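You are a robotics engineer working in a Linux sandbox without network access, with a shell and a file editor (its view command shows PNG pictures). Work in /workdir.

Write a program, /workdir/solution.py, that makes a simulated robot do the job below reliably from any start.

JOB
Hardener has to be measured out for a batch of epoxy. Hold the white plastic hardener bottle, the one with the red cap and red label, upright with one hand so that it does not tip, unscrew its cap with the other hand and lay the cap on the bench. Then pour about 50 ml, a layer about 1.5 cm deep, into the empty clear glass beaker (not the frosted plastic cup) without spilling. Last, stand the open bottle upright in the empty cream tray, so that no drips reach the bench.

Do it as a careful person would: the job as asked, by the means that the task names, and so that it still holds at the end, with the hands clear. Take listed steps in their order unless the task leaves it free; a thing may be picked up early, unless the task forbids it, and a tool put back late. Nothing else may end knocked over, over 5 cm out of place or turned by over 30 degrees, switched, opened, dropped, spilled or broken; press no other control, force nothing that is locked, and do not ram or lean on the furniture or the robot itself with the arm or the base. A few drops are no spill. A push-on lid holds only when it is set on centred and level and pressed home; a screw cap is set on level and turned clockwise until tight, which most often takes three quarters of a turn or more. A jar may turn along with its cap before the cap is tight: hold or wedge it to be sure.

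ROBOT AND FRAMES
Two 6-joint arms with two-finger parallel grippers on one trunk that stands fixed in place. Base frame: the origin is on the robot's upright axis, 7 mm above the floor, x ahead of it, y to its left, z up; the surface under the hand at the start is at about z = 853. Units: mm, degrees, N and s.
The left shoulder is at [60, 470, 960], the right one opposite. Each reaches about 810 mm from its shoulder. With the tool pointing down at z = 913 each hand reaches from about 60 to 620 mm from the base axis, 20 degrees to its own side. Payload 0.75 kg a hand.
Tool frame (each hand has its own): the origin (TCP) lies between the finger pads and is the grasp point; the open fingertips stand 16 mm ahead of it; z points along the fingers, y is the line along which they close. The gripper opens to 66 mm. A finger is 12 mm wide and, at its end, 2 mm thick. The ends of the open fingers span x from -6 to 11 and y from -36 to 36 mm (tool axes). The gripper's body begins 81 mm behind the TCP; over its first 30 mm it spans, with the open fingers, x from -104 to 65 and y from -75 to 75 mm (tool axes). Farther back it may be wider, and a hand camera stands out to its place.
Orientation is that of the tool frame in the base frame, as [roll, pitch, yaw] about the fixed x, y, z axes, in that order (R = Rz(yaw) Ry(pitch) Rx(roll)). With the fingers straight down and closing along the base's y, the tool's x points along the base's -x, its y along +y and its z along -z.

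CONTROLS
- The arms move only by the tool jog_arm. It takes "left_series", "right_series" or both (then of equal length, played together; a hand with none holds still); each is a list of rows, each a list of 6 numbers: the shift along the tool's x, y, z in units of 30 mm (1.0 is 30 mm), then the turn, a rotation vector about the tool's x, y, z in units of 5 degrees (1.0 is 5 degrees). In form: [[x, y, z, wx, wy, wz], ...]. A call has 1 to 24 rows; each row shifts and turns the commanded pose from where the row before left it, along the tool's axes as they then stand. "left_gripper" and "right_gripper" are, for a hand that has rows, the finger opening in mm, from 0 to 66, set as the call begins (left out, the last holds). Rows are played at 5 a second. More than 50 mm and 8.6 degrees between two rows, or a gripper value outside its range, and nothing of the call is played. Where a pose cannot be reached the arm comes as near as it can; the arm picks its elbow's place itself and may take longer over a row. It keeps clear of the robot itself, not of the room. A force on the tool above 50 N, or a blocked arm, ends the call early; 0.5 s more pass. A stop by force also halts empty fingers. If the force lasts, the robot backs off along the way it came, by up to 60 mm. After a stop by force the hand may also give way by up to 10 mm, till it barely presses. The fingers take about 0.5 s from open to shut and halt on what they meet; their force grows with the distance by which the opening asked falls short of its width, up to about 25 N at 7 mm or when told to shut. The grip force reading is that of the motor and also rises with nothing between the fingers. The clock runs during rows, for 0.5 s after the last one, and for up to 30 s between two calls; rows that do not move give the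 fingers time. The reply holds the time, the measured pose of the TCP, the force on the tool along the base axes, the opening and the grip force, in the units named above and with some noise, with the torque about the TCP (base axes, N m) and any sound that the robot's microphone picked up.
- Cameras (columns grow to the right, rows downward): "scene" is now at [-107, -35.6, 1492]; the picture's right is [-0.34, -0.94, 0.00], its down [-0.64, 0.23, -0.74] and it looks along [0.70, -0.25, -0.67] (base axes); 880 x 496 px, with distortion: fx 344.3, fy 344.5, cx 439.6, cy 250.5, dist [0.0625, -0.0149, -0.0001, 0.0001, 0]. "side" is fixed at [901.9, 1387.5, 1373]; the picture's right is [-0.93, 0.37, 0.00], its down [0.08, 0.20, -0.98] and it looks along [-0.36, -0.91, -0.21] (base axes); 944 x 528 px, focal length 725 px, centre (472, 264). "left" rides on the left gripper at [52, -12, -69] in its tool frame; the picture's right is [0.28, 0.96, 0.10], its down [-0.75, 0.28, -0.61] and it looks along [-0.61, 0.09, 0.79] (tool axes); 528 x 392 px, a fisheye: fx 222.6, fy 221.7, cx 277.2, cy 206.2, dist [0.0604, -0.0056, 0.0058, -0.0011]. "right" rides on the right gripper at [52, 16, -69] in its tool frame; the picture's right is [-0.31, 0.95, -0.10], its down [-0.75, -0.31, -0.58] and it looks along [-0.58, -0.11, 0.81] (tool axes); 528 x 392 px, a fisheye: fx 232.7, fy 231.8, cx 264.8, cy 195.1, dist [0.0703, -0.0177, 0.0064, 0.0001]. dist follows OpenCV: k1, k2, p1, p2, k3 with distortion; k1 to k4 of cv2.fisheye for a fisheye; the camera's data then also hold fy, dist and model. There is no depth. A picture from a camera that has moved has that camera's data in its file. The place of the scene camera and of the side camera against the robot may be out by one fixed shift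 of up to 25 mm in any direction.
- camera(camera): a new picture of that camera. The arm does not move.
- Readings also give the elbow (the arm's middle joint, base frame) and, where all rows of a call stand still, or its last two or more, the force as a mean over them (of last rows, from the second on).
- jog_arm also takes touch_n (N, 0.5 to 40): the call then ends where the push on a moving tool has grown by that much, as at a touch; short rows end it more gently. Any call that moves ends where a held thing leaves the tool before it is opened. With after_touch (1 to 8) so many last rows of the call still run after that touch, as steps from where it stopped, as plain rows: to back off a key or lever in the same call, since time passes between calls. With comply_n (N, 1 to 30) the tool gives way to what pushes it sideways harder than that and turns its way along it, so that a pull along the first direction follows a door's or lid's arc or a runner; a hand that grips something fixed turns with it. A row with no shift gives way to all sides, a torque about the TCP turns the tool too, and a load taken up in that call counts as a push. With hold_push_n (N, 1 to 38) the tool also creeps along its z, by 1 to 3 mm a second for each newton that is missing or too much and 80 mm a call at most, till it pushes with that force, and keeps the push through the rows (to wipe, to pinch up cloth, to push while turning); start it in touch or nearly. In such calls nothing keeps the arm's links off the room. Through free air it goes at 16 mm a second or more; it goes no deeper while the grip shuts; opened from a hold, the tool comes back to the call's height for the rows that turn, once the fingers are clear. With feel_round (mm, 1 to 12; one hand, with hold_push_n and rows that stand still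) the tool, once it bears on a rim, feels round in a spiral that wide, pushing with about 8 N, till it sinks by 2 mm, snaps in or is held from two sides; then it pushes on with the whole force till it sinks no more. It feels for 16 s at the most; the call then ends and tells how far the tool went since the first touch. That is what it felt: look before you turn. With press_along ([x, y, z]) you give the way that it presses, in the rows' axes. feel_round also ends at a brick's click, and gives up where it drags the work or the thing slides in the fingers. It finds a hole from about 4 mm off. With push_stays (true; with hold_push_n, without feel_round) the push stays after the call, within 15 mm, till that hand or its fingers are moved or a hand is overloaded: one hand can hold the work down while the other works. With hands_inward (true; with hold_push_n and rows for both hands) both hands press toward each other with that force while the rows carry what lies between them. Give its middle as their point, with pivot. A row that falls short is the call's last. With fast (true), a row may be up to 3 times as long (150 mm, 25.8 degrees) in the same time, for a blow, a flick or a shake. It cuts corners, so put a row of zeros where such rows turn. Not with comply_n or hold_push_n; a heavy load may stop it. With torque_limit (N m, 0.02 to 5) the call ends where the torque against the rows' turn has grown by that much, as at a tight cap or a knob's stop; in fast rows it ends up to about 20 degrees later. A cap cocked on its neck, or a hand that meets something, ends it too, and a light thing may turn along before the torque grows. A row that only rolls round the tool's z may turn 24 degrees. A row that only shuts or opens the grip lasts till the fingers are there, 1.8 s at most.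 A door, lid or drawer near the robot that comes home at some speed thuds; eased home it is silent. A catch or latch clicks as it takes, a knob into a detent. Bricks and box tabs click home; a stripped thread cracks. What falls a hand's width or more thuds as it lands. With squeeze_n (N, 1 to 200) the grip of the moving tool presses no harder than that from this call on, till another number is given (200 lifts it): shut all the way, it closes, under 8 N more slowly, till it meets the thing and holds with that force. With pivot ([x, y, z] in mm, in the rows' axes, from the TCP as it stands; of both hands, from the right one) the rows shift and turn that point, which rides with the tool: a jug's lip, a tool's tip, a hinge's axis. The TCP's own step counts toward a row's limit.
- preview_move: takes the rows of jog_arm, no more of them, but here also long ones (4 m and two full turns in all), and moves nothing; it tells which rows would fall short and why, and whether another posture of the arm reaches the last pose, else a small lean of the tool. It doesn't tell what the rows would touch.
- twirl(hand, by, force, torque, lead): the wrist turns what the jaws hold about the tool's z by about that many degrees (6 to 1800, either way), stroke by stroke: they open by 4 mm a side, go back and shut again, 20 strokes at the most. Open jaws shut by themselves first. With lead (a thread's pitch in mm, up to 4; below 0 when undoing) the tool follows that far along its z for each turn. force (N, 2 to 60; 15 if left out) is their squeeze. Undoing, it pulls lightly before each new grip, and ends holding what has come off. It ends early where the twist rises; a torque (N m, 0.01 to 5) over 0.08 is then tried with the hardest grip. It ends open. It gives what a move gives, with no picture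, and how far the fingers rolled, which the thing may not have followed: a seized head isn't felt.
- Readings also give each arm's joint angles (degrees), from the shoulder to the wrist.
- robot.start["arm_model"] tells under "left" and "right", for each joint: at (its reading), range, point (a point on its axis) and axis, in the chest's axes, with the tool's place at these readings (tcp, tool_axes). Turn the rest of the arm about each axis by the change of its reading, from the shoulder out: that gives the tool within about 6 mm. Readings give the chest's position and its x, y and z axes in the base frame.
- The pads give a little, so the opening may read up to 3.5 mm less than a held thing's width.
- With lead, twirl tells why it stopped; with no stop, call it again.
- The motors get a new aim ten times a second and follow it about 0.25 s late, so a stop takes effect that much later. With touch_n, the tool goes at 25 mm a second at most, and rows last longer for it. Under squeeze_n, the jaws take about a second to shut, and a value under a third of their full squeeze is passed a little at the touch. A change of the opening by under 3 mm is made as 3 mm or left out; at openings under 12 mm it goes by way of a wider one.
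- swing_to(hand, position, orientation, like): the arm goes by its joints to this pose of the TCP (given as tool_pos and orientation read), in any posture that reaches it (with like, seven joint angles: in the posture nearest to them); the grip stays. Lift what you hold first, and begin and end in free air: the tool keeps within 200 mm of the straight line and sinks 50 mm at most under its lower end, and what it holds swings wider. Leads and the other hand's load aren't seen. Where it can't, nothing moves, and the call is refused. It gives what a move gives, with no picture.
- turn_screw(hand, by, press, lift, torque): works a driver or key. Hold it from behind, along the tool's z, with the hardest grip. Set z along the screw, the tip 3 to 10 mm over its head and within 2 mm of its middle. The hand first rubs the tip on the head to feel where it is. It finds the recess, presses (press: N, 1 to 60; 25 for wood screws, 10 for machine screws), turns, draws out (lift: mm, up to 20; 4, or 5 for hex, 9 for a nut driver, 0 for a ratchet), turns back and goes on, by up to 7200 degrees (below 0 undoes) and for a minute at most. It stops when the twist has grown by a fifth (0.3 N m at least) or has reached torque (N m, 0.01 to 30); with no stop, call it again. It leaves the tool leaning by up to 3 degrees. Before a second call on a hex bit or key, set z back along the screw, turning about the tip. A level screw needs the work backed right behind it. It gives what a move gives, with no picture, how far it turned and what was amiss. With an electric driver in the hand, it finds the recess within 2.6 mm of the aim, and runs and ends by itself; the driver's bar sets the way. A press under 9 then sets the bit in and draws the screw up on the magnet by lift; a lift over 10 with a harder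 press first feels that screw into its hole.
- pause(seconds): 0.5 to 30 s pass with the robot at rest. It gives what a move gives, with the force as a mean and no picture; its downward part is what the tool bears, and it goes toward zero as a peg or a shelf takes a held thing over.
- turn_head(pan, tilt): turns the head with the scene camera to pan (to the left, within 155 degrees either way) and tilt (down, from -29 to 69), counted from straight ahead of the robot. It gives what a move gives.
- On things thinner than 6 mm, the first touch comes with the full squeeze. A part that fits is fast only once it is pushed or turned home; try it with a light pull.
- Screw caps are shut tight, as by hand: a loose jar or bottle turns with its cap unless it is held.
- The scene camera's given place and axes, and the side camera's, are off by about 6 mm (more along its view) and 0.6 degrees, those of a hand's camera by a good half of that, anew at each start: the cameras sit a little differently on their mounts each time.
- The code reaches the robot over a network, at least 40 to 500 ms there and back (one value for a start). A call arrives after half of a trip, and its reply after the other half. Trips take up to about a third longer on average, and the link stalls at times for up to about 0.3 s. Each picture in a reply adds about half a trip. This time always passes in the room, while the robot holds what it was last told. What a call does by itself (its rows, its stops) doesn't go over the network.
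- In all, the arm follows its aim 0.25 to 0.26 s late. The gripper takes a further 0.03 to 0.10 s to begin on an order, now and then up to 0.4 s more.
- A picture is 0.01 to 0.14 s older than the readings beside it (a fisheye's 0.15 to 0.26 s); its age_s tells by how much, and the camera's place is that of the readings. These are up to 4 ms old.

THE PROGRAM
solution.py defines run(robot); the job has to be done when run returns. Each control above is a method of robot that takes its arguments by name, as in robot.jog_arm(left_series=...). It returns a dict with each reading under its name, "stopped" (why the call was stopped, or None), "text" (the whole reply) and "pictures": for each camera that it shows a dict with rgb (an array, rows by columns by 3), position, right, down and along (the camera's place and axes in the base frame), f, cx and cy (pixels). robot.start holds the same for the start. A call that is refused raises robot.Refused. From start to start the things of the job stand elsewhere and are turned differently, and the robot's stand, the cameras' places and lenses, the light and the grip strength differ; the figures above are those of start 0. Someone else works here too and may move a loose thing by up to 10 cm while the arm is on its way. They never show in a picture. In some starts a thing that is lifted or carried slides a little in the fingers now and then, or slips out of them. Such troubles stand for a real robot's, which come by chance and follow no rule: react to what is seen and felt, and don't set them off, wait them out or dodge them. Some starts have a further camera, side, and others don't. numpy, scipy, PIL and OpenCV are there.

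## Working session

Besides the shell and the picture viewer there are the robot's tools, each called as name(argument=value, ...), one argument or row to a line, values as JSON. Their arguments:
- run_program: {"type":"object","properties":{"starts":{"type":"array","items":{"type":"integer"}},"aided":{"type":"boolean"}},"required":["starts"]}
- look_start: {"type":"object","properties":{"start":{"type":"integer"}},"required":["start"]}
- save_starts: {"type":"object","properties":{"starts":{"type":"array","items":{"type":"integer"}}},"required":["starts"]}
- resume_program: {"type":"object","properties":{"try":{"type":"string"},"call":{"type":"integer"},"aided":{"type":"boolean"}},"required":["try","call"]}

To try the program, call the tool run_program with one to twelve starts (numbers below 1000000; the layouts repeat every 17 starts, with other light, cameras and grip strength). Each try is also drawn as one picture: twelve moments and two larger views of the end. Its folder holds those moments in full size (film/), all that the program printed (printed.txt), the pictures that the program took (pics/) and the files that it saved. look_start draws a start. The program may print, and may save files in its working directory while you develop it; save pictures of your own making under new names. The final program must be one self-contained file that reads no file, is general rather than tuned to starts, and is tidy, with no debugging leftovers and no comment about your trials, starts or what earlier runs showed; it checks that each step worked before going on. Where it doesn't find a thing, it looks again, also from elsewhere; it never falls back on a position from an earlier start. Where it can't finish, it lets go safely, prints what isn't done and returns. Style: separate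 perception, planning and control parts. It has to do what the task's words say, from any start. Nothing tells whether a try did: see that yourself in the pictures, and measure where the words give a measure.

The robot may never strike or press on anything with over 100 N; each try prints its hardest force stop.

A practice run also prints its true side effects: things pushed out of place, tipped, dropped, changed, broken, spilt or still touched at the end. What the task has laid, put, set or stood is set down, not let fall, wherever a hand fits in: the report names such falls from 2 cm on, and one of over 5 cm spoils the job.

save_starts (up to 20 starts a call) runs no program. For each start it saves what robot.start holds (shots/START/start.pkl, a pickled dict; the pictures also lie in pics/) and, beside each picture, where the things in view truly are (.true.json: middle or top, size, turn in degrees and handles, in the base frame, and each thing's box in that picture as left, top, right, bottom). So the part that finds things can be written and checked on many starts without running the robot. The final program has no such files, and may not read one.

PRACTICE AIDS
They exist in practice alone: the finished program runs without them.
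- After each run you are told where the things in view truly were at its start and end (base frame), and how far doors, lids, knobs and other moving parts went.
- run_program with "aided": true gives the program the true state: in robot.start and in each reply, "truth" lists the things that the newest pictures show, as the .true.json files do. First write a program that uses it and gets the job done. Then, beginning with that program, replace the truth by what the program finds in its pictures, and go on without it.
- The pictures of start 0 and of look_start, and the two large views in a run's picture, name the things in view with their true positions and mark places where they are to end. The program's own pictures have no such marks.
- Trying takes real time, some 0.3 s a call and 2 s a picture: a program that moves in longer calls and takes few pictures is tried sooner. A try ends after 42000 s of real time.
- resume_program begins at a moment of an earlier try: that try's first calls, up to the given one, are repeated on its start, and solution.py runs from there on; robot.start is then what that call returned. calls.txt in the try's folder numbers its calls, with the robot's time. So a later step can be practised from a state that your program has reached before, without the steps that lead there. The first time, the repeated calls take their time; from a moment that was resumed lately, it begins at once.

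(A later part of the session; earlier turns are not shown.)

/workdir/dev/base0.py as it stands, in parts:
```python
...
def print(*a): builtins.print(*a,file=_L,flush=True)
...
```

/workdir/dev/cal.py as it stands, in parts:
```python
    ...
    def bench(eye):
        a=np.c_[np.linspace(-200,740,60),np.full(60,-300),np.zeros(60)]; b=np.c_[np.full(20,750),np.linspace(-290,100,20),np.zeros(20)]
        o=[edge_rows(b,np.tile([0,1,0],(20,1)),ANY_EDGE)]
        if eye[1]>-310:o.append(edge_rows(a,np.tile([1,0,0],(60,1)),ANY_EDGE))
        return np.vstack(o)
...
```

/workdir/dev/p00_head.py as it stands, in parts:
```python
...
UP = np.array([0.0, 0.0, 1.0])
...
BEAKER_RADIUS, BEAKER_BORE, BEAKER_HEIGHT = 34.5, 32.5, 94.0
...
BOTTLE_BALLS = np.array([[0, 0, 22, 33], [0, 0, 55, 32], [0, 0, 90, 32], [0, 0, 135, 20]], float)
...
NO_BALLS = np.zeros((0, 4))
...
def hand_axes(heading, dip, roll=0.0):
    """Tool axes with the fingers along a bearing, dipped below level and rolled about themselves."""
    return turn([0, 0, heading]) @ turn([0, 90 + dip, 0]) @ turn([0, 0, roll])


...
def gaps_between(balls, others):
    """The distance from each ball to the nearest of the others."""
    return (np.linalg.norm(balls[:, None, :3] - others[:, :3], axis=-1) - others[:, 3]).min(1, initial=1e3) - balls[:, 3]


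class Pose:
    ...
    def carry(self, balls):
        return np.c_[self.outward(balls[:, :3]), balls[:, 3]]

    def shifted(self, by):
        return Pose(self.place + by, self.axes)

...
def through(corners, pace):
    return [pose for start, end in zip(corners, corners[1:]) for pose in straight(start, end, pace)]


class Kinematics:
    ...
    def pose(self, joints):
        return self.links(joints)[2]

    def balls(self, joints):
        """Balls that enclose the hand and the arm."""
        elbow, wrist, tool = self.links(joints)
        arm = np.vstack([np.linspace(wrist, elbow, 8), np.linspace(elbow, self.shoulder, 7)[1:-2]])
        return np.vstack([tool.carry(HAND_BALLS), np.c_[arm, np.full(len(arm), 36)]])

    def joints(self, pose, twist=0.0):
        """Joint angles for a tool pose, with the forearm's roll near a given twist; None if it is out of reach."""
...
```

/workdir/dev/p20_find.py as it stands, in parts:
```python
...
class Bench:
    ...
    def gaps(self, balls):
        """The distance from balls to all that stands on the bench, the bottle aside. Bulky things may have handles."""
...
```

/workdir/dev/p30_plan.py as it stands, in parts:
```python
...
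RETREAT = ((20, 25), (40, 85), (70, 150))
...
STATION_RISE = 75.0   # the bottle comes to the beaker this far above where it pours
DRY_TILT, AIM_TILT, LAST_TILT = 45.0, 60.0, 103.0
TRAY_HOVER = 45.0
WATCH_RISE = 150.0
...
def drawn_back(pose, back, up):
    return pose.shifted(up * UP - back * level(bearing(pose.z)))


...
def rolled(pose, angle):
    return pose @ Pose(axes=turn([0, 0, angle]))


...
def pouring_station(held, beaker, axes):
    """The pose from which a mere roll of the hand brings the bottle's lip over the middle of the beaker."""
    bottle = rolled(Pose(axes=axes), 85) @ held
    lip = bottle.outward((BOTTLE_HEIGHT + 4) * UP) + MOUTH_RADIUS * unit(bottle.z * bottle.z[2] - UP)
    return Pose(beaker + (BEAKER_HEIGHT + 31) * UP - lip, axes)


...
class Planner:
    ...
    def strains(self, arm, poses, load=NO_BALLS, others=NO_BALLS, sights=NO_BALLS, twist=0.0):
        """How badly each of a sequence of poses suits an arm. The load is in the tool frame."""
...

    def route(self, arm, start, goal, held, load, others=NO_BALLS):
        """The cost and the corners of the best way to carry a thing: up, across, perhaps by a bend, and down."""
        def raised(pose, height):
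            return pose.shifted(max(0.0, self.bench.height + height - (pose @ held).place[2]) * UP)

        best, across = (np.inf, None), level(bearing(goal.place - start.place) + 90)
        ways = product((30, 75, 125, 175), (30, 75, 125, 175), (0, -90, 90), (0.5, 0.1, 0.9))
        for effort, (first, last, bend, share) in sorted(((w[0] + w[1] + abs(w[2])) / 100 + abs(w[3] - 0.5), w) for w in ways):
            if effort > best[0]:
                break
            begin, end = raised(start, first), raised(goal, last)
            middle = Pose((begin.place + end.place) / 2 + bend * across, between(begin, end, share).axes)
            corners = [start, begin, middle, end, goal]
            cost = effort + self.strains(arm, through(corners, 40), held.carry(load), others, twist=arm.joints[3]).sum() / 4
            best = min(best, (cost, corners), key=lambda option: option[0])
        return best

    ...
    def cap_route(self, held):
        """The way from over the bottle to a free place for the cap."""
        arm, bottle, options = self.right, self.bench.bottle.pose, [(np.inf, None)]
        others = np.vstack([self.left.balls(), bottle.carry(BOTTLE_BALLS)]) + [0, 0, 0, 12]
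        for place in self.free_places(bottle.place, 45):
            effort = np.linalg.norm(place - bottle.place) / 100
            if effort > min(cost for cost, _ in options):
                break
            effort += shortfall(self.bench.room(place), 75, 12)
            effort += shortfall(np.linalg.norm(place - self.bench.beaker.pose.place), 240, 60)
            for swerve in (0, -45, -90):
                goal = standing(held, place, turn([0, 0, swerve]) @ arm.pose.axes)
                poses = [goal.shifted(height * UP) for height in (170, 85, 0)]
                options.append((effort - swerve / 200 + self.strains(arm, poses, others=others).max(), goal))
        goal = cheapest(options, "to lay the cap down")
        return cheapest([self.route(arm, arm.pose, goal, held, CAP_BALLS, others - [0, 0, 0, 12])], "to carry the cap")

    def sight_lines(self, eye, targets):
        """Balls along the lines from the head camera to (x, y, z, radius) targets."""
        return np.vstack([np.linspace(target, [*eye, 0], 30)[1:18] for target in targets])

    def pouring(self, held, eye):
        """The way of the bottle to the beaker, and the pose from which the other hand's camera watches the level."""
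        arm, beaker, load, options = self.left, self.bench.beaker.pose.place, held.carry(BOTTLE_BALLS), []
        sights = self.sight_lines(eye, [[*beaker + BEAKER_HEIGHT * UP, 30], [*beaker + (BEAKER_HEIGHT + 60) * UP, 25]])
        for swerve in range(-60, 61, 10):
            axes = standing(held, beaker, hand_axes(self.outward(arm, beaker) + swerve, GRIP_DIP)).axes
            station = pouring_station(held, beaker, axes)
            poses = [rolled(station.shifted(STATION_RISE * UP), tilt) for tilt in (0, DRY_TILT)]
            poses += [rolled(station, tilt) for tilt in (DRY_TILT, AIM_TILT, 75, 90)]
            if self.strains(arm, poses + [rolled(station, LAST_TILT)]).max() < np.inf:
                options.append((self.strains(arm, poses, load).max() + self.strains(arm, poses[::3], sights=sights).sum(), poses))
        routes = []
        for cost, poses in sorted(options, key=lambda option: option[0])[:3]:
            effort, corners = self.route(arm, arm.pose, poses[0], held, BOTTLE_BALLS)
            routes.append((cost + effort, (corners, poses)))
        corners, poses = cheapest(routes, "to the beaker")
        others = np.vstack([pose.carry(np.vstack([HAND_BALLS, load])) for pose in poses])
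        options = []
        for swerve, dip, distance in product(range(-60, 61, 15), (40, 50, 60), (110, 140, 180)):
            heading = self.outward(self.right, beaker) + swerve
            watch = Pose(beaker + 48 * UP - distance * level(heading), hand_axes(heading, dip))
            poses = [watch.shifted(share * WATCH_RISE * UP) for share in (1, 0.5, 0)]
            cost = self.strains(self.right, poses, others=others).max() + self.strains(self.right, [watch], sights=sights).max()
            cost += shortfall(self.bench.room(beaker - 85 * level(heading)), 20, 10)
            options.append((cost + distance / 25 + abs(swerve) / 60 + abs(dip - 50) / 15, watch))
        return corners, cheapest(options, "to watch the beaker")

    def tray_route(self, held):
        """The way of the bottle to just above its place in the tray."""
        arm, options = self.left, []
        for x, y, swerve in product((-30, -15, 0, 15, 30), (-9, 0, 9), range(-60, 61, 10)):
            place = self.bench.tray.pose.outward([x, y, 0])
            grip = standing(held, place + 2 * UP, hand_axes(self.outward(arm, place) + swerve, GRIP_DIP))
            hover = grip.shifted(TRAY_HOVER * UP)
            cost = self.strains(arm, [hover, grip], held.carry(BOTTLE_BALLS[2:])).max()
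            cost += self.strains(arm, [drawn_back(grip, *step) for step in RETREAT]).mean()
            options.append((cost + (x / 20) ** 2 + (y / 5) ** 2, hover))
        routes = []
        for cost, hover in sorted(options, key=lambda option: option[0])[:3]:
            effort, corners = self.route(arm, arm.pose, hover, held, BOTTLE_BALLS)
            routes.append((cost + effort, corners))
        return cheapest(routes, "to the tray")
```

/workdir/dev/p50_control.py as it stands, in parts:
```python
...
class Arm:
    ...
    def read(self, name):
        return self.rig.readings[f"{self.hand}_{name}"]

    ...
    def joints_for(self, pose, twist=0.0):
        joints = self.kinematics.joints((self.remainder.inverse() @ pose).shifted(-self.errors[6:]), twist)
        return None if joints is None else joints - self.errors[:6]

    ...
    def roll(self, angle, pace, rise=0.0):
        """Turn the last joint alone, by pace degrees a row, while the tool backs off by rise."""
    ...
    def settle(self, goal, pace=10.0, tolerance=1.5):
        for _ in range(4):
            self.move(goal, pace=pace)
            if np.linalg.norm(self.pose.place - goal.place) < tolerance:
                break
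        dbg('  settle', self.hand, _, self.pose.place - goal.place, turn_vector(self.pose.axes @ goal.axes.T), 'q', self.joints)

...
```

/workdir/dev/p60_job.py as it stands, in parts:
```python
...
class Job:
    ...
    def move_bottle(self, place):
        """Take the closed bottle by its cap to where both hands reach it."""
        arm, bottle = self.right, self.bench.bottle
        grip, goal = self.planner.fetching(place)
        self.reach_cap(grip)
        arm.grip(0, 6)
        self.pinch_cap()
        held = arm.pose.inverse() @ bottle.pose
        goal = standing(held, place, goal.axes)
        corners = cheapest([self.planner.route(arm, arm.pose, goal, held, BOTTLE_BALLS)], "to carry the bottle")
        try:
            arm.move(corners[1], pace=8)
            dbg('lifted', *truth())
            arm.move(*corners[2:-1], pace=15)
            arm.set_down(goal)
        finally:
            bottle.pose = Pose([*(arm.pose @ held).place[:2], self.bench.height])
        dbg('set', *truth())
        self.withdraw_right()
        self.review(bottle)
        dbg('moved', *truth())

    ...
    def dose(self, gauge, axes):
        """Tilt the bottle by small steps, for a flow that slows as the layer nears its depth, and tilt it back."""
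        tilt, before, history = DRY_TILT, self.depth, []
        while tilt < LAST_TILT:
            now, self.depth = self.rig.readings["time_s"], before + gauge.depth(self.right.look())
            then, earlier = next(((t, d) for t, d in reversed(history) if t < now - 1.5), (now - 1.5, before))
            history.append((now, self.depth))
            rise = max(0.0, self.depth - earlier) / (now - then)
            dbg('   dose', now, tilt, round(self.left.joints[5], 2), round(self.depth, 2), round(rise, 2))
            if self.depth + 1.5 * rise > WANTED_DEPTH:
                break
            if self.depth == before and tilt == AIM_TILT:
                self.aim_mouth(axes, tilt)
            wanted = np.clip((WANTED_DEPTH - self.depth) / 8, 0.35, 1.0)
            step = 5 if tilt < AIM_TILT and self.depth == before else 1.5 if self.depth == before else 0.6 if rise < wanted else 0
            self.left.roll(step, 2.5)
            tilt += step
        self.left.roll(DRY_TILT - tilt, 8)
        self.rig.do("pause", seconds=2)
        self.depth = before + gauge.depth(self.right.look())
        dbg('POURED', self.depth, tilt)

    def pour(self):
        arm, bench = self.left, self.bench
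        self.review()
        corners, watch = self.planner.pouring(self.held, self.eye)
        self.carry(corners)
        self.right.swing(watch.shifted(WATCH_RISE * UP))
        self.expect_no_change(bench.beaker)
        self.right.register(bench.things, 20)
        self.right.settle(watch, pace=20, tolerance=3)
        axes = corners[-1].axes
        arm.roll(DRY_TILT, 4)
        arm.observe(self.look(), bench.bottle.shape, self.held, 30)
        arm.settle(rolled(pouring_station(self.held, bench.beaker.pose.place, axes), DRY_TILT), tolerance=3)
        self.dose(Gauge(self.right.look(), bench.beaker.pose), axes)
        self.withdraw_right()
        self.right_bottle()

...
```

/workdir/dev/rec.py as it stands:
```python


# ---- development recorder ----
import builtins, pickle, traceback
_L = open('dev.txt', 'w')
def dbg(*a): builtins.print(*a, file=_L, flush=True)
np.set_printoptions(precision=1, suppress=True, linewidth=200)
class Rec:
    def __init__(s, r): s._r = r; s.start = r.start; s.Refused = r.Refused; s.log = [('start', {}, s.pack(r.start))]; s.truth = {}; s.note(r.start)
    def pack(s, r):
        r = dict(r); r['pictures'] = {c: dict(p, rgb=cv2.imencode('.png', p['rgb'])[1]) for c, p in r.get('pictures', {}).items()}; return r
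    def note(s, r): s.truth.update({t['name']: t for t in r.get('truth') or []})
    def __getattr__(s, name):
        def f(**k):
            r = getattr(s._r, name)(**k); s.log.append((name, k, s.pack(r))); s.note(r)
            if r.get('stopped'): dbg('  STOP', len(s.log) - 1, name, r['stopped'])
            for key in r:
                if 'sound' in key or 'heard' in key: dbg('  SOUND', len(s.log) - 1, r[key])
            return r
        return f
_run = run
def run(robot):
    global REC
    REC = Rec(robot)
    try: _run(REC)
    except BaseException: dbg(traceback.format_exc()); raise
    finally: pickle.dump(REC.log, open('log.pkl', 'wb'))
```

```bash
    if isinstance(v,Pose): return ('POSE',v.place,v.axes)
    return v
def _dec(v):
    return Pose(v[1],v[2]) if isinstance(v,tuple) and len(v)==3 and isinstance(v[0],str) and v[0]=='POSE' else v
def _objs(job): b=job.bench; return [job,job.left,job.right,b,b.bottle,b.beaker,b.tray,b.cap]
def checkpoint(job):
    import zlib,base64
    st=[{k:_enc(v) for k,v in o.__dict__.items() if not k.startswith('_') and k not in('cells','solid','core') and (v is None or isinstance(v,(Pose,np.ndarray,float,int,bool,np.bool_)))} for o in _objs(job)]
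    n=len(REC.log)-1+globals().get('BASE',0)
    open(f'state{n}.py','w').write(f'\nBASE={n}\nSTATE='+repr(base64.b64encode(zlib.compress(pickle.dumps(st))))+'\n')
    return f'STATE {n} t={job.rig.readings["time_s"]}'
def restore(job):
    import zlib,base64
    if 'STATE' in globals():
        for o,s in zip(_objs(job),pickle.loads(zlib.decompress(base64.b64decode(STATE)))):
            for k,v in s.items(): setattr(o,k,_dec(v))
        if job.opened: job.bench.bottle.shape=partial(bottle_outline,capped=False)
E
cat > build.sh <<'E'
#!/bin/bash
cd /workdir/dev; cat p[0-9][0-9]_*.py $1 x_common.py rec.py > ../solution.py; python3 -m py_compile ../solution.py
E
chmod +x build.sh; ./build.sh
cat > t4.py <<'E'
from dv import *
import dv
msgs=[]
dv.dbg=lambda *a: msgs.append(a)
S=[int(a) for a in sys.argv[1:]] or range(19,36)
def setq(rig,arm,pose):
    q=arm.joints_for(pose); p=arm.kinematics.pose(q); h=arm.hand
    rig.readings=dict(rig.readings); rig.readings[h+'_tool_pos']=p.place; rig.readings[h+'_orientation']=Rotation.from_matrix(p.axes).as_euler('xyz',degrees=True); rig.readings[h+'_joint angles']=np.insert(q*arm.kinematics.signs,2,0)
for s in S:
    log=load(f'00[89]_start{s}'); T=all_truth(log); t0=time.time(); msgs.clear()
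    class Rb:
        start=log[0][2]
        def camera(camera): return log[4+['scene','left','right'].index(camera)][2]
    J=Job(Rb); L,R,B,P=J.left,J.right,J.bench,J.planner
    for a in (L,R): a.calibrate_camera(Rb.start['pictures'][a.hand])
    J.rig.readings=log[3][2]; v=J.look(); B.discover(v); J.chart(v)
    for a in (L,R): a.register(B.things,60)
    reg=[(m[2],m[4].round().tolist(),m[-1]) for m in msgs if m[0]=='  learn']; msgs.clear()
    try:
        out=''
        w=P.workplace(); out+=f'move {(w-B.bottle.pose.place)[:2]}'
        if w is not B.bottle.pose.place:
            g=P.fetching(w); out+=f' dip {90-angle_between(g[0].z,-UP):.0f}'; setq(J.rig,R,g[0]); c=cheapest([P.route(R,*g,g[0].inverse()@B.bottle.pose,BOTTLE_BALLS)],'x'); B.bottle.pose=Pose(w); B._room=None
        g=P.hold(); setq(J.rig,L,g); held=g.inverse()@B.bottle.pose; out+=f' hold {bearing(g.z)-P.outward(L,w):.0f}'
        u=P.unscrewing(); u=rolled(u,-90); hc=u.inverse()@Pose(w+136*UP); setq(J.rig,R,u.shifted(33*UP))
        c=P.cap_route(hc); B.cap.pose=c[-1]@hc; B._gaps=None; out+=f' cap {(B.cap.pose.place-w)[:2].round()}'
        c,wa=P.pouring(held,J.eye); k=B.beaker.pose.place; out+=f' pour hd {bearing(c[-1].z):.0f} h {c[1].place[2]-c[0].place[2]:.0f} watch {bearing(wa.z):.0f} {90-angle_between(wa.z,-UP):.0f} {np.linalg.norm((wa.place-k)[:2]):.0f}'
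        setq(J.rig,L,c[-1]); c=P.tray_route(held); out+=f' tray hd {bearing(c[-1].z):.0f} {B.tray.pose.inward((c[-1]@held).place)[:2].round()}'
    except Trouble as e: out+=' TROUBLE '+str(e)
    print(s,[(r[0],float(r[2])) for r in reg],out,[float(m[2]) for m in msgs if m[0]=='  plan'],round(time.time()-t0),flush=True)
E
(python3 t4.py 19 20 21 22 23 24 25 26 > /tmp/a.txt 2>&1 & python3 t4.py 27 28 29 30 31 32 33 34 35 > /tmp/b.txt 2>&1; wait); cat /tmp/a.txt /tmp/b.txt
```

```text
19 [(0.59, 1.7), (0.54, 1.1)] move [-40.  20.] dip 90 hold 10 cap [ -80. -140.] pour hd -48 h 30 watch 38 50 110 tray hd 16 [0. 0.] [4.6, 0.0, 0.6, 0.2, 5.3, 1.6, 4.9, 34.6, 4.6, 3.3] 18
20 [(0.4, 1.7), (0.36, 0.8)] move [-60. -80.] dip 60 hold 10 cap [  40. -140.] pour hd 0 h 125 watch 68 50 110 tray hd -60 [30. -0.] [5.2, 2.0, 0.6, 0.1, 1.9, 1.5, 4.7, 49.5, 4.4, 6.5] 17
21 [(0.39, 1.7), (0.52, 2.7)] move [0. 0.] hold 10 cap [  20. -140.] pour hd -15 h 30 watch 55 50 110 tray hd -9 [0. 0.] [0.2, 0.2, 5.1, 1.6, 5.5, 51.1, 4.4, 4.7] 16
22 [(0.57, 1.0), (0.45, 2.6)] move [-60.   0.] dip 80 hold 10 cap [ -60. -140.] pour hd -43 h 75 watch 51 50 110 tray hd -18 [30. -0.] [4.8, 0.7, 0.6, 0.2, 4.8, 1.6, 4.6, 53.7, 4.6, 5.9] 17
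23 [(0.62, 1.2), (0.49, 1.9)] move [-100.  -20.] dip 70 hold 10 cap [  40. -140.] pour hd -48 h 30 watch 53 50 110 tray hd -66 [0. 0.] [5.3, 1.8, 0.7, 0.2, 4.7, 1.5, 4.7, 52.3, 4.4, 7.1] 15
24 [(0.64, 1.6), (0.39, 1.0)] move [0. 0.] hold 0 cap [ -80. -120.] pour hd -72 h 30 watch 63 50 110 tray hd -0 [0. 0.] [2.1, 0.1, 2.3, 2.1, 5.6, 49.4, 4.4, 3.0] 14
25 [(0.35, 2.0), (0.46, 2.0)] move [0. 0.] hold -10 cap [   0. -140.] pour hd -86 h 30 watch 61 50 110 tray hd -54 [0. 0.] [0.1, 0.1, 2.6, 1.4, 4.6, 44.4, 4.4, 7.5] 14
26 [(0.48, 1.3), (0.48, 1.5)] move [ -40. -100.] dip 70 hold 10 cap [  60. -120.] pour hd -80 h 75 watch 40 50 110 tray hd 1 [0. 0.] [5.2, 1.3, 0.6, 0.1, 3.6, 1.3, 4.7, 45.3, 4.6, 3.3] 14
27 [(0.45, 1.4), (0.49, 1.1)] move [-120.  120.] dip 90 hold 10 cap [   0. -180.] pour hd -31 h 125 watch 29 50 110 tray hd -1 [0. 0.] [5.9, 0.3, 0.6, 0.2, 3.4, 1.8, 4.8, 39.3, 4.6, 3.1] 18
28 [(0.36, 1.5), (0.46, 1.7)] move [0. 0.] hold -10 cap [  40. -140.] pour hd -49 h 30 watch 44 40 110 tray hd -40 [-30.  -0.] [0.4, 0.3, 2.9, 1.5, 4.6, 33.9, 5.3, 6.2] 15
29 [(0.5, 1.3), (0.46, 1.2)] move [-80. -80.] dip 70 hold 10 cap [  60. -120.] pour hd -41 h 125 watch 38 50 110 tray hd 1 [15.  0.] [5.2, 1.4, 0.6, 0.1, 2.6, 1.3, 4.7, 40.1, 4.6, 3.5] 16
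30 [(0.44, 1.6), (0.54, 2.0)] move [0. 0.] hold 10 cap [   0. -160.] pour hd -86 h 30 watch 60 50 110 tray hd -90 [0. 0.] [0.3, 0.3, 2.4, 1.6, 4.9, 40.9, 4.4, 2.9] 16
31 [(0.33, 2.4), (0.53, 1.0)] move [0. 0.] hold -10 cap [   0. -160.] pour hd -71 h 125 watch 52 50 110 tray hd -34 [30. -0.] [0.3, 0.1, 3.5, 1.6, 4.7, 53.4, 4.4, 4.4] 17
32 [(0.66, 1.2), (0.42, 1.9)] move [-60. -20.] dip 70 hold 10 cap [  40. -140.] pour hd -47 h 30 watch 64 50 110 tray hd 17 [15.  0.] [4.8, 1.3, 0.6, 0.1, 2.4, 1.5, 4.6, 35.2, 4.4, 5.3] 16
33 [(0.47, 1.3), (0.44, 1.6)] move [0. 0.] hold 10 cap [  40. -140.] pour hd -45 h 75 watch 69 50 110 tray hd 31 [0. 0.] [0.1, 0.1, 2.6, 1.5, 4.6, 45.8, 4.4, 3.6] 15
34 [(0.42, 1.4), (0.44, 3.5)] move [0. 0.] hold 10 cap [ -20. -160.] pour hd -89 h 30 watch 47 50 110 tray hd -80 [-15.  -0.] [0.1, 0.1, 2.6, 1.6, 4.9, 56.6, 4.6, 8.1] 14
35 [(0.61, 1.7), (0.45, 2.7)] move [0. 0.] hold 10 cap [ -80. -140.] pour hd -83 h 30 watch 60 50 110 tray hd -27 [0. 0.] [3.3, 0.4, 3.8, 1.6, 5.7, 49.2, 4.4, 3.5] 13
```

```bash
cd /workdir/dev; cat > /tmp/t5.py <<'E'
import sys; sys.argv=['x','21']; sys.path.insert(0,'/workdir/dev')
exec(open('/workdir/dev/t4.py').read())
load_=held.carry(BOTTLE_BALLS)
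sights = P.sight_lines(J.eye, [[*k + BEAKER_HEIGHT * UP, 30], [*k + (BEAKER_HEIGHT + 60) * UP, 25]])
for hd in (-90,-70,-50,-30,-10):
    st=pouring_station(held,k,hand_axes(hd,10)); print(hd,st.place-k)
    for up,t in ((75,0),(75,45),(0,45),(0,60),(0,75),(0,90),(0,103)):
        p=rolled(st.shifted(up*UP),t); q=L.joints_for(p); b=np.vstack([L.balls(q),p.carry(load_)]); g=B.gaps(b)
        print('   ',up,t,q[3:],g.argmin(),g.min().round(1),'hand',g[:16].min().round(),'bottle',g[-4:],'sight',gaps_between(L.balls(q),sights[:17]).min().round(),gaps_between(L.balls(q),sights[17:]).min().round())
E
python3 /tmp/t5.py
```

```text
21 [(0.39, 1.7), (0.52, 2.7)] move [0. 0.] hold 10 cap [  20. -140.] pour hd -15 h 30 watch 55 50 110 tray hd -9 [0. 0.] [0.2, 0.2, 5.1, 1.6, 5.5, 51.1, 4.4, 4.7] 12
-90 [ 69.8 -14.1 130.9]
    75 0 [-89.6  66.  102.6] 28 34.2 hand 80.0 bottle [ 34.2  64.4  97.4 153. ] sight 62.0 25.0
    75 45 [-89.6  66.  147.6] 2 72.3 hand 72.0 bottle [ 74.9  80.   93.9 134. ] sight 47.0 22.0
    0 45 [ 85.2 -63.1 -20.2] 2 1.7 hand 2.0 bottle [42.  28.4 24.7 59. ] sight 16.0 45.0
    0 60 [ 85.2 -63.1  -5.2] 2 3.2 hand 3.0 bottle [51.1 34.6 22.8 48.5] sight 25.0 43.0
    0 75 [ 85.2 -63.1   9.8] 2 9.5 hand 9.0 bottle [63.3 39.9 20.9 36.2] sight 36.0 43.0
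    0 90 [ 85.2 -63.1  24.8] 2 19.0 hand 19.0 bottle [72.  44.2 19.2 23. ] sight 47.0 45.0
    0 103 [ 85.2 -63.1  37.8] 31 11.6 hand 28.0 bottle [76.5 47.  18.  11.6] sight 47.0 36.0
-70 [ 70.4  10.6 130.9]
    75 0 [ 76.  -43.1 -66.4] 28 33.9 hand 80.0 bottle [ 33.9  64.2  97.3 152.9] sight 58.0 22.0
    75 45 [ 76.  -43.1 -21.4] 2 72.4 hand 72.0 bottle [ 73.7  79.4  93.9 134. ] sight 44.0 18.0
    0 45 [ 65.  -46.6  -5.5] 2 2.0 hand 2.0 bottle [39.5 27.4 24.6 59.1] sight 12.0 42.0
    0 60 [ 65.  -46.6   9.5] 2 3.1 hand 3.0 bottle [49.9 33.7 22.6 48.5] sight 22.0 37.0
    0 75 [ 65.  -46.6  24.5] 2 10.0 hand 10.0 bottle [62.3 39.1 20.7 36.2] sight 33.0 37.0
    0 90 [ 65.  -46.6  39.5] 30 19.0 hand 20.0 bottle [71.3 43.7 19.  23. ] sight 37.0 42.0
    0 103 [ 65.  -46.6  52.5] 31 11.6 hand 29.0 bottle [76.4 46.8 17.7 11.6] sight 39.0 34.0
-50 [ 62.5  34.1 130.9]
    75 0 [ 42.8 -24.3 -40.9] 28 32.3 hand 80.0 bottle [ 32.3  63.1  96.4 152.3] sight 48.0 18.0
    75 45 [ 42.8 -24.3   4.1] 2 72.3 hand 72.0 bottle [ 72.4  78.3  93.1 134. ] sight 38.0 13.0
    0 45 [ 29.  -34.7  20.1] 2 1.4 hand 1.0 bottle [40.8 25.2 22.8 59. ] sight 7.0 30.0
    0 60 [ 29.  -34.7  35.1] 2 2.5 hand 2.0 bottle [50.8 31.5 21.  48.5] sight 17.0 23.0
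    0 75 [ 29.  -34.7  50.1] 2 9.6 hand 10.0 bottle [61.7 37.  19.1 36.2] sight 20.0 25.0
    0 90 [ 29.  -34.7  65.1] 30 17.4 hand 20.0 bottle [69.2 41.5 17.4 23. ] sight 19.0 34.0
    0 103 [ 29.  -34.7  78.1] 31 11.6 hand 30.0 bottle [74.  44.5 16.1 11.6] sight 24.0 30.0
-30 [ 47.1  53.4 130.9]
    75 0 [-32.5 -22.1  24. ] 28 32.9 hand 80.0 bottle [ 32.9  63.5  96.7 152.5] sight 29.0 10.0
    75 45 [-32.5 -22.1  69. ] 2 72.2 hand 72.0 bottle [ 73.   78.7  93.4 134. ] sight 27.0 7.0
    0 45 [-22.2 -34.9  57.3] 2 1.0 hand 1.0 bottle [43.8 26.1 23.5 59. ] sight 1.0 10.0
    0 60 [-22.2 -34.9  72.3] 2 2.4 hand 2.0 bottle [53.9 32.4 21.6 48.5] sight 3.0 4.0
    0 75 [-22.2 -34.9  87.3] 2 10.3 hand 10.0 bottle [62.9 37.9 19.7 36.2] sight -7.0 9.0
    0 90 [-22.2 -34.9 102.3] 30 17.9 hand 20.0 bottle [70.2 42.4 17.9 23. ] sight -4.0 23.0
    0 103 [-22.2 -34.9 115.3] 31 11.6 hand 29.0 bottle [75.1 45.5 16.6 11.6] sight 6.0 25.0
-10 [ 26.   66.3 130.9]
    75 0 [-74.7 -43.2  54.7] 28 32.7 hand 82.0 bottle [ 32.7  63.4  96.6 152.4] sight 7.0 -12.0
    75 45 [-74.7 -43.2  99.7] 28 72.7 hand 73.0 bottle [ 72.7  78.5  93.3 134. ] sight 3.0 1.0
    0 45 [-63.1 -48.8  82.6] 2 3.6 hand 4.0 bottle [43.3 25.7 23.3 59.1] sight -8.0 -14.0
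    0 60 [-63.1 -48.8  97.6] 2 4.8 hand 5.0 bottle [53.7 32.  21.3 48.5] sight -28.0 -15.0
    0 75 [-63.1 -48.8 112.6] 2 10.3 hand 10.0 bottle [62.5 37.5 19.4 36.2] sight -33.0 -3.0
    0 90 [-63.1 -48.8 127.6] 30 17.6 hand 20.0 bottle [69.8 42.  17.6 23. ] sight -26.0 14.0
    0 103 [-63.1 -48.8 140.6] 31 11.6 hand 28.0 bottle [74.7 45.1 16.4 11.6] sight -11.0 19.0
```

```bash
cd /workdir/dev; python3 - <<'E'
s=open('p30_plan.py').read()
s=s.replace("""STATION_RISE = 75.0   # the bottom""","")
s=s.replace("DRY_TILT, AIM_TILT, LAST_TILT = 45.0, 60.0, 103.0\n","DRY_RISE = 22.0       # and stays this far above it until the lower finger has swung clear of the rim\nDRY_TILT, AIM_TILT, LAST_TILT = 45.0, 60.0, 103.0\n")
s=s.replace("(BEAKER_HEIGHT + 31)","(BEAKER_HEIGHT + 36)")
s=s.replace("def route(self, arm, start, goal, held, load, others=NO_BALLS):","def route(self, arm, goal, held, load, others=NO_BALLS, onward=()):")
s=s.replace("        best, across = (np.inf, None)","        start = arm.pose\n        best, across = (np.inf, None)")
s=s.replace("""            cost = effort + self.strains(arm, through(corners, 40), held.carry(load), others, twist=arm.joints[3]).sum() / 4
""","""            way = through(corners, 40)
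            cost = effort + self.strains(arm, [*way, *onward], held.carry(load), others, twist=arm.joints[3])[:len(way)].sum() / 4
""")
s=s.replace("self.route(arm, arm.pose, goal,","self.route(arm, goal,")
a=s.index("            poses = [rolled(station.shifted(STATION_RISE"); b=s.index("            routes.append((cost + effort, (corners, poses)))")
s=s[:a]+'''            poses = [rolled(station.shifted(rise * UP), tilt) for rise, tilt in (
                (STATION_RISE, 0), (STATION_RISE, DRY_TILT), (DRY_RISE, DRY_TILT), (0, AIM_TILT), (0, 80), (0, LAST_TILT))]
            options.append((self.strains(arm, poses, load).mean() + self.strains(arm, poses[:4], sights=sights).mean() * 2, poses))
        routes = []
        for cost, poses in sorted(options, key=lambda option: option[0])[:4]:
            effort, corners = self.route(arm, poses[0], held, BOTTLE_BALLS, onward=poses)
'''+s[b:]
s=s.replace("""            cost += self.strains(arm, [drawn_back(grip, *step) for step in RETREAT]).mean()
            options.append((cost + (x / 20) ** 2 + (y / 5) ** 2, hover))
        routes = []
        for cost, hover in sorted(options, key=lambda option: option[0])[:3]:
            effort, corners = self.route(arm, arm.pose, hover, held, BOTTLE_BALLS)
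""","""            retreat = [drawn_back(grip, *step) for step in RETREAT]
            options.append((cost + self.strains(arm, retreat).mean() + (x / 20) ** 2 + (y / 5) ** 2, [hover, grip, *retreat]))
        routes = []
        for cost, poses in sorted(options, key=lambda option: option[0])[:6]:
            effort, corners = self.route(arm, poses[0], held, BOTTLE_BALLS)
""").replace("[hover, grip, *retreat]))","hover))").replace("for cost, poses in sorted(options, key=lambda option: option[0])[:6]:\n            effort, corners = self.route(arm, poses[0], held, BOTTLE_BALLS)","for cost, hover in sorted(options, key=lambda option: option[0])[:6]:\n            effort, corners = self.route(arm, hover, held, BOTTLE_BALLS)")
open('p30_plan.py','w').write(s)
s=open('p60_job.py').read()
s=s.replace("self.planner.route(arm, arm.pose, goal,","self.planner.route(arm, goal,")
s=s.replace("""        arm.settle(rolled(pouring_station(self.held, bench.beaker.pose.place, axes), DRY_TILT), tolerance=3)
""","""        arm.settle(rolled(pouring_station(self.held, bench.beaker.pose.place + DRY_RISE * UP, axes), DRY_TILT), tolerance=3)
""").replace("self.left.roll(DRY_TILT - tilt, 8)","self.left.roll(-24, 8)")
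open('p60_job.py','w').write(s)
E
sed -i 's/P.route(R,\*g,g\[0\]/P.route(R,g[1],g[0]/' t4.py; python3 t4.py 21 30; ./build.sh
```

```text
21 [(0.39, 1.7), (0.52, 2.7)] move [0. 0.] hold 10 cap [  20. -140.] pour hd -65 h 75 watch 55 50 110 tray hd -9 [0. 0.] [0.2, 0.2, 5.1, 1.6, 5.5, 12.3, 4.4, 4.7] 13
30 [(0.44, 1.6), (0.54, 2.0)] move [0. 0.] hold 10 cap [   0. -160.] pour hd -86 h 30 watch 60 50 110 tray hd -90 [0. 0.] [0.3, 0.3, 2.4, 1.6, 4.9, 9.2, 4.4, 2.9] 12
```

run_program(
  starts=[38,44],
  aided=true,
)

```text
start 38: the program ran to its end; ended at 238 s after 183 calls; force stops 0; side effects: none; picture: runs/010_start38/film.png
truly, at the start (base frame, mm): hardener bottle middle [392.0, -156.0, 932.0], turned -50.0 degrees; resin bench top [562.0, 376.0, 858.0], turned -92.0 degrees; lab beaker middle [426.0, 84.0, 906.0], turned -149.0 degrees; finished tray middle [606.0, 149.0, 868.0], turned -80.0 degrees; hardener bottle cap middle [392.0, -156.0, 1002.0], turned -50.0 degrees; serpent print middle [552.0, 397.0, 887.0], turned -92.0 degrees; sponge middle [507.0, -82.0, 872.0]; robot print middle [577.0, 496.0, 886.0], turned -62.0 degrees; owl print middle [580.0, 576.0, 888.0], turned -92.0 degrees; fresh carbon cartridge middle [542.0, -324.0, 923.0], turned -92.0 degrees; mushroom print middle [561.0, 291.0, 882.0], turned -49.0 degrees; measuring cup middle [583.0, -216.0, 896.0], turned -42.0 degrees; curing box door middle [702.0, 312.0, 1043.0], turned to 0.0 degrees (shut 0.0, open 110.0)
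truly, at the end (base frame, mm): hardener bottle middle [607.0, 150.0, 936.0], turned -5.0 degrees; resin bench top [562.0, 376.0, 858.0], turned -92.0 degrees; lab beaker middle [426.0, 84.0, 906.0], turned -149.0 degrees; finished tray middle [606.0, 149.0, 868.0], turned -80.0 degrees; hardener bottle cap middle [370.0, -318.0, 866.0], turned 129.0 degrees; fresh carbon cartridge middle [542.0, -324.0, 923.0], turned -92.0 degrees; serpent print middle [552.0, 397.0, 887.0], turned -92.0 degrees; mushroom print middle [561.0, 291.0, 882.0], turned -49.0 degrees; robot print middle [577.0, 496.0, 886.0], turned -62.0 degrees; print drawer middle [417.0, 427.0, 723.0], slid to 0.0 (shut 0.0, open 330.0); owl print middle [580.0, 576.0, 888.0], turned -92.0 degrees; measuring cup middle [583.0, -216.0, 896.0], turned -42.0 degrees
truly, parts that move: curing box door turns from 0 (shut) to 110 (open) degrees: 0 at the start, 0 to 0 on the way, 0 at the end; print drawer slides from 0 (shut) to 330 (open) mm: 0 at the start, 0 to 0 on the way, 0 at the end; glove drawer slides from 0 (shut) to 330 (open) mm: 0 at the start, 0 to 0 on the way, 0 at the end; fume filter door turns from 0 (shut) to 110 (open) degrees: 0 at the start, 0 to 0 on the way, 0 at the end; ultrasonic cleaner start key slides from 0 (shut) to 3 (open) mm: -0 at the start, -0 to -0 on the way, -0 at the end; fume filter speed dial turns from 0 (shut) to 120 (open) degrees: 0 at the start, 0 to 0 on the way, 0 at the end; ultrasonic cleaner power switch turns from -12 (shut) to 12 (open) degrees: -12 at the start, -12 to -12 on the way, -12 at the end; ultrasonic cleaner lid turns from 0 (shut) to 100 (open) degrees: -0 at the start, -0 to -0 on the way, -0 at the end

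start 44: the program crashed; ended at 300 s after 231 calls; force stops 0; side effects: none; picture: runs/010_start44/film.png
truly, at the start (base frame, mm): hardener bottle middle [503.0, -299.0, 937.0], turned 107.0 degrees; resin bench top [582.0, 358.0, 863.0], turned -87.0 degrees; lab beaker middle [484.0, -59.0, 910.0], turned 51.0 degrees; finished tray middle [457.0, 135.0, 873.0], turned -89.0 degrees; hardener bottle cap middle [503.0, -299.0, 1006.0], turned 107.0 degrees; robot print middle [585.0, 478.0, 891.0], turned -57.0 degrees; serpent print middle [571.0, 377.0, 892.0], turned -87.0 degrees; owl print middle [580.0, 558.0, 893.0], turned -87.0 degrees; sponge middle [573.0, -104.0, 877.0]; tower print middle [568.0, 689.0, 895.0], turned -7.0 degrees
truly, at the end (base frame, mm): hardener bottle middle [459.0, 137.0, 941.0], turned 180.0 degrees; resin bench top [582.0, 358.0, 863.0], turned -87.0 degrees; lab beaker middle [484.0, -59.0, 910.0], turned 51.0 degrees; finished tray middle [458.0, 135.0, 873.0], turned -89.0 degrees; hardener bottle cap middle [441.0, -320.0, 871.0], turned -58.0 degrees; serpent print middle [571.0, 377.0, 892.0], turned -87.0 degrees; robot print middle [585.0, 478.0, 891.0], turned -57.0 degrees; fresh carbon cartridge middle [628.0, -396.0, 928.0], turned -85.0 degrees; print drawer middle [433.0, 394.0, 727.0], slid to 0.0 (shut 0.0, open 330.0); owl print middle [580.0, 558.0, 893.0], turned -87.0 degrees
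truly, parts that move: print drawer slides from 0 (shut) to 330 (open) mm: 0 at the start, 0 to 0 on the way, 0 at the end; fume filter door turns from 0 (shut) to 110 (open) degrees: 0 at the start, 0 to 0 on the way, 0 at the end; glove drawer slides from 0 (shut) to 330 (open) mm: 0 at the start, 0 to 0 on the way, 0 at the end; fume filter speed dial turns from 0 (shut) to 120 (open) degrees: 0 at the start, 0 to 0 on the way, 0 at the end; ultrasonic cleaner start key slides from 0 (shut) to 3 (open) mm: -0 at the start, -0 to -0 on the way, -0 at the end; ultrasonic cleaner lid turns from 0 (shut) to 100 (open) degrees: -0 at the start, -0 to -0 on the way, -0 at the end; ultrasonic cleaner power switch turns from -12 (shut) to 12 (open) degrees: -12 at the start, -12 to -12 on the way, -12 at the end; curing box door turns from 0 (shut) to 110 (open) degrees: 0 at the start, 0 to 0 on the way, 0 at the end
Traceback (most recent call last):
  File "solution.py", line 1493, in run
    try: _run(REC)
         ~~~~^^^^^
  File "solution.py", line 1437, in run
    job.work()
    ~~~~~~~~^^
  File "solution.py", line 1431, in work
    self.stand_in_tray()
    ~~~~~~~~~~~~~~~~~~^^
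  File "solution.py", line 1391, in stand_in_tray
    self.review(bench.bottle)
    ~~~~~~~~~~~^^^^^^^^^^^^^^
  File "solution.py", line 1201, in review
    raise Trouble(f"the {needed.name} is not to be seen")
<run_path>.Trouble: the bottle is not to be seen
```

```bash
cd /workdir; grep -v "track \|search\|  down\|gauge" runs/010_start38/dev.txt | cut -c1-200 | sed 's/| T b/|/'
```

```text
# None
  learn left 0.49 moved [-4.1 -6.3  7.7] [ 2.6 -2.  -0.8] chi 1.8
  learn right 0.46 moved [  1.6 -15.1   5.2] [-0.3 -0.5  4.2] chi 2.0
# STATE 8 t=6.3 | [392.0, -156.0, 932.0] yaw -50.0 tilt 0 foot 858.0 cap [392.0, -156.0, 1002.0] -50.0 0
  plan to work on the bottle 0.2
  plan to hold the bottle 0.2
  learn left 0.62 moved [-1.9 -0.2 -3.7] [ 0.3 -0.1 -0.4] chi 1.2
  settle left 2 [ 0.  -0.   1.6] [-0.  -0.1 -0. ] q [-66.5  32.9  98.3 -29.  -32.8  18.1]
  learn left 0.53 moved [ 1.7 -0.7 -7. ] [-1.7 -1.6  0.5] chi 4.4
  settle left 1 [ 1.  -0.3 -0.4] [ 0.2 -0.1  0.2] q [-65.5  36.5  89.5 -32.9 -25.5  22.9]
  learn left 0.56 moved [ 1.  -1.1  0.7] [ 0.2 -0.1  0.1] chi 2.8
  settle left 0 [-0.3  0.4  0. ] [ 0.2 -0.4  0.1] q [-64.8  41.   81.1 -35.1 -22.1  25.9]
  learn left 0.41 moved [-1.1 -0.8 -0.9] [-0.1 -0.4  0. ] chi 2.7
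  settle left 3 [ 0.9  0.2 -1.7] [0.  0.2 0.1] q [-64.5  41.   80.8 -34.8 -21.1  25. ]
  learn left 0.37 moved [ 0.1 -0.4 -0.5] [0.3 1.  0.1] chi 1.2
pre | [392.0, -156.0, 932.0] yaw -50.0 tilt 0 foot 858.0 cap [392.0, -156.0, 1002.0] -50.0 0
  inspect 0.37 [ 5.7  1.2 -0.7] [-56.2  -0.2 -11.3] steps [-0.5 -1.2  0.5  0.  -0.5 -0. ]
held 55.8 | [391.0, -157.0, 932.0] yaw -50.0 tilt 0 foot 858.0 cap [391.0, -158.0, 1002.0] -50.0 0
# STATE 30 t=46.0
  plan to the cap 5.7
  learn right 0.72 moved [4.  6.7 4.7] [-1.5 -0.2 -0.1] chi 3.5
  settle right 3 [-1.   1.1  0.2] [-0.2 -0.1  0. ] q [ 43.3  18.7  67.7   0.7  92.6 155.3]
  learn right 0.57 moved [ 1.3 -1.  -3.6] [ 0.5  0.7 -0.1] chi 1.9
  settle right 0 [ 0.2 -0.2  0.8] [ 0.  0. -0.] q [ 43.5  18.3  70.5   0.1  89.9 155.5]
  learn right 0.58 moved [-0.1 -0.1  0.6] [-0.1  0.2 -0.1] chi 1.4
  settle right 0 [-0.1 -0.   0.3] [ 0.1  0.2 -0.1] q [ 43.5  18.3  74.5   0.2  85.8 155.5]
  learn right 0.57 moved [-0.2 -0.8 -1. ] [-0.   0.1  0. ] chi 1.3
stroke 34.3 | [391.0, -158.0, 933.0] yaw -50.0 tilt 1 foot 858.0 cap [389.0, -158.0, 1003.0] 39.0 1
stroke 34.3 | [390.0, -158.0, 933.0] yaw -50.0 tilt 1 foot 858.0 cap [389.0, -158.0, 1004.0] 129.0 1
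stroke 34.3 | [390.0, -158.0, 933.0] yaw -50.0 tilt 1 foot 858.0 cap [388.0, -158.0, 1005.0] -142.0 2
stroke 34.3 | [390.0, -158.0, 933.0] yaw -50.0 tilt 1 foot 858.0 cap [388.0, -158.0, 1006.0] -52.0 2
stroke 34.3 | [390.0, -158.0, 933.0] yaw -50.0 tilt 1 foot 858.0 cap [389.0, -158.0, 1005.0] 39.0 3
stroke 34.3 | [390.0, -158.0, 933.0] yaw -50.0 tilt 1 foot 858.0 cap [389.0, -158.0, 1005.0] 130.0 2
test lift [-0.2 -0.3 11. ] [ 0.5  0.3 -0.1] 34.3 | [391.0, -158.0, 932.0] yaw -50.0 tilt 1 foot 858.0 cap [388.0, -158.0, 1017.0] 130.0 2
  plan to lay the cap down 1.6
  plan to carry the cap 3.4
  settle right 0 [ 0.5 -1.2  1.6] [-0.1 -0.3  0.2] q [ 26.1   3.8 116.7  -0.   57.2  49.1]
cap down | [391.0, -158.0, 932.0] yaw -50.0 tilt 1 foot 858.0 cap [370.0, -318.0, 866.0] 129.0 1
# STATE 80 t=128.2
  plan to the beaker 16.3
  plan to watch the beaker 4.6
  inspect 0.38 [ 8.   1.2 -3.4] [-56.1   0.2 -11.4] steps [ 0.6  0.  -1.1  0.  -0.1 -0.4]
carried [ 459.6  132.3 1074.9] [-3.3  2.2 16.3] [-44.6   1.1 114.9 -51.9 -20.7  41.5] | [459.0, 138.0, 1069.0] yaw -23.0 tilt 2 foot 994.0 cap [370.0, -318.0, 866.0] 129.0 0
  learn right 0.6 moved [-6.1  3.1 -1.8] [ 0.8 -0.8  0.5] chi 2.8
  settle right 1 [-0.3 -0.  -2. ] [-0.1  0.3 -0.2] q [ 65.1  23.8  96.2 -34.1  26.9  54.4]
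  learn left 0.57 moved [0.7 1.5 2.7] [ 0.6  0.  -0. ] chi 0.5
  settle left 0 [-0.1 -0.8 -0.2] [-0.2  0.4 -0.1] q [-45.1   9.3 118.7 -38.7 -28.5  70.7]
   dose 154.3 45.0 70.73 0.0 0.0
   dose 155.9 50.0 75.83 0.0 0.0
   dose 157.3 55.0 79.47 0.0 0.0
   dose 158.7 60.0 84.85 0.0 0.0
  inspect 0.37 [ 7.2  1.6 -3.1] [-56.1  -0.1 -11.6] steps [-0.2  0.5  0.1  0.  -0.1  0.4]
  learn left 0.44 moved [ 1.2  2.6 -1.8] [-0.5  0.  -0.4] chi 1.5
aim [ 0.1  1.2 18.4] rel [ 46.9  63.  146.4] | [471.0, 145.0, 1006.0] yaw -36.0 tilt 57 foot 940.0 cap [370.0, -318.0, 866.0] 129.0 0 rel [ 43.3  60.  148. ]
  settle left 0 [-0.7 -0.3 -0.2] [-0.1  0.2 -0.1] q [-45.7  11.8 119.8 -37.  -31.8  83.6]
  inspect 0.36 [ 7.7  1.4 -3.3] [-56.1   0.2 -11.7] steps [ 0.1 -0.2 -0.1  0.  -0.  -0.3]
  learn left 0.46 moved [1.6 0.9 0.4] [-0.1 -0.  -0.1] chi 1.8
aim [1.  1.  0.4] rel [ 47.7  62.9 128.1] | [470.0, 145.0, 988.0] yaw -36.0 tilt 58 foot 923.0 cap [370.0, -318.0, 866.0] 129.0 0 rel [ 42.3  60.  130. ]
   dose 165.3 61.5 84.2 0.0 0.0
   dose 166.5 63.0 87.02 0.0 0.0
   dose 167.6 64.5 88.23 0.0 0.0
   dose 168.8 66.0 89.5 0.0 0.0
   dose 170.0 67.5 90.71 0.0 0.0
   dose 171.1 69.0 92.31 0.0 0.0
   dose 172.3 70.5 94.42 0.0 0.0
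   dose 173.5 72.0 95.62 0.0 0.0
   dose 174.7 73.5 96.89 0.0 0.0
   dose 175.9 75.0 98.57 0.0 0.0
   dose 177.0 76.5 99.74 0.0 0.0
   dose 178.2 78.0 101.71 0.0 0.0
   dose 179.3 79.5 102.72 0.0 0.0
   dose 180.5 81.0 104.84 0.0 0.0
   dose 181.7 82.5 106.33 0.0 0.0
   dose 182.8 84.0 107.49 0.0 0.0
   dose 184.0 85.5 109.08 0.3 0.13
   dose 185.2 86.1 109.72 1.12 0.47
   dose 186.3 86.69999999999999 109.63 1.0 0.3
   dose 187.5 87.29999999999998 110.93 0.81 0.0
   dose 188.6 87.89999999999998 111.64 1.29 0.13
   dose 189.8 88.49999999999997 111.64 1.43 0.27
   dose 191.0 89.09999999999997 112.68 1.65 0.15
   dose 192.2 89.69999999999996 112.81 10.5 3.78
POURED 1.530343007915567 89.69999999999996
# STATE 164 t=210.0
  plan to the tray 1.5
  inspect 0.33 [ 8.   1.6 -3.6] [-56.1   0.7 -11.4] steps [ 0.1  0.3 -0.1  0.   0.1 -0.6]
carried [608.1 144.8 988.3] [-0.4  0.4  3.6] [-37.9  29.9  88.9 -65.3 -29.6  52.2] | [604.0, 142.0, 984.0] yaw -5.0 tilt 1 foot 909.0 cap [370.0, -318.0, 866.0] 129.0 0 intray [ 6.5 -3.2 52. ]
  learn left 0.55 moved [-1.4 -7.6  1.8] [0.1 0.1 0.3] chi 1.1
  settle left 0 [ 0.1 -1.1  1.5] [-0.4  0.1  0.2] q [-37.2  31.5  90.5 -60.4 -30.2  46.1]
in tray [0. 0. 2.] | [606.0, 149.0, 937.0] yaw -6.0 tilt 1 foot 862.0 cap [370.0, -318.0, 866.0] 129.0 0 intray [0. 0. 5.]
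end [  0.7 -10.9   0. ] | [607.0, 150.0, 936.0] yaw -5.0 tilt 0 foot 862.0 cap [370.0, -318.0, 866.0] 129.0 0 intray [-0.8  1.2  4. ]
```

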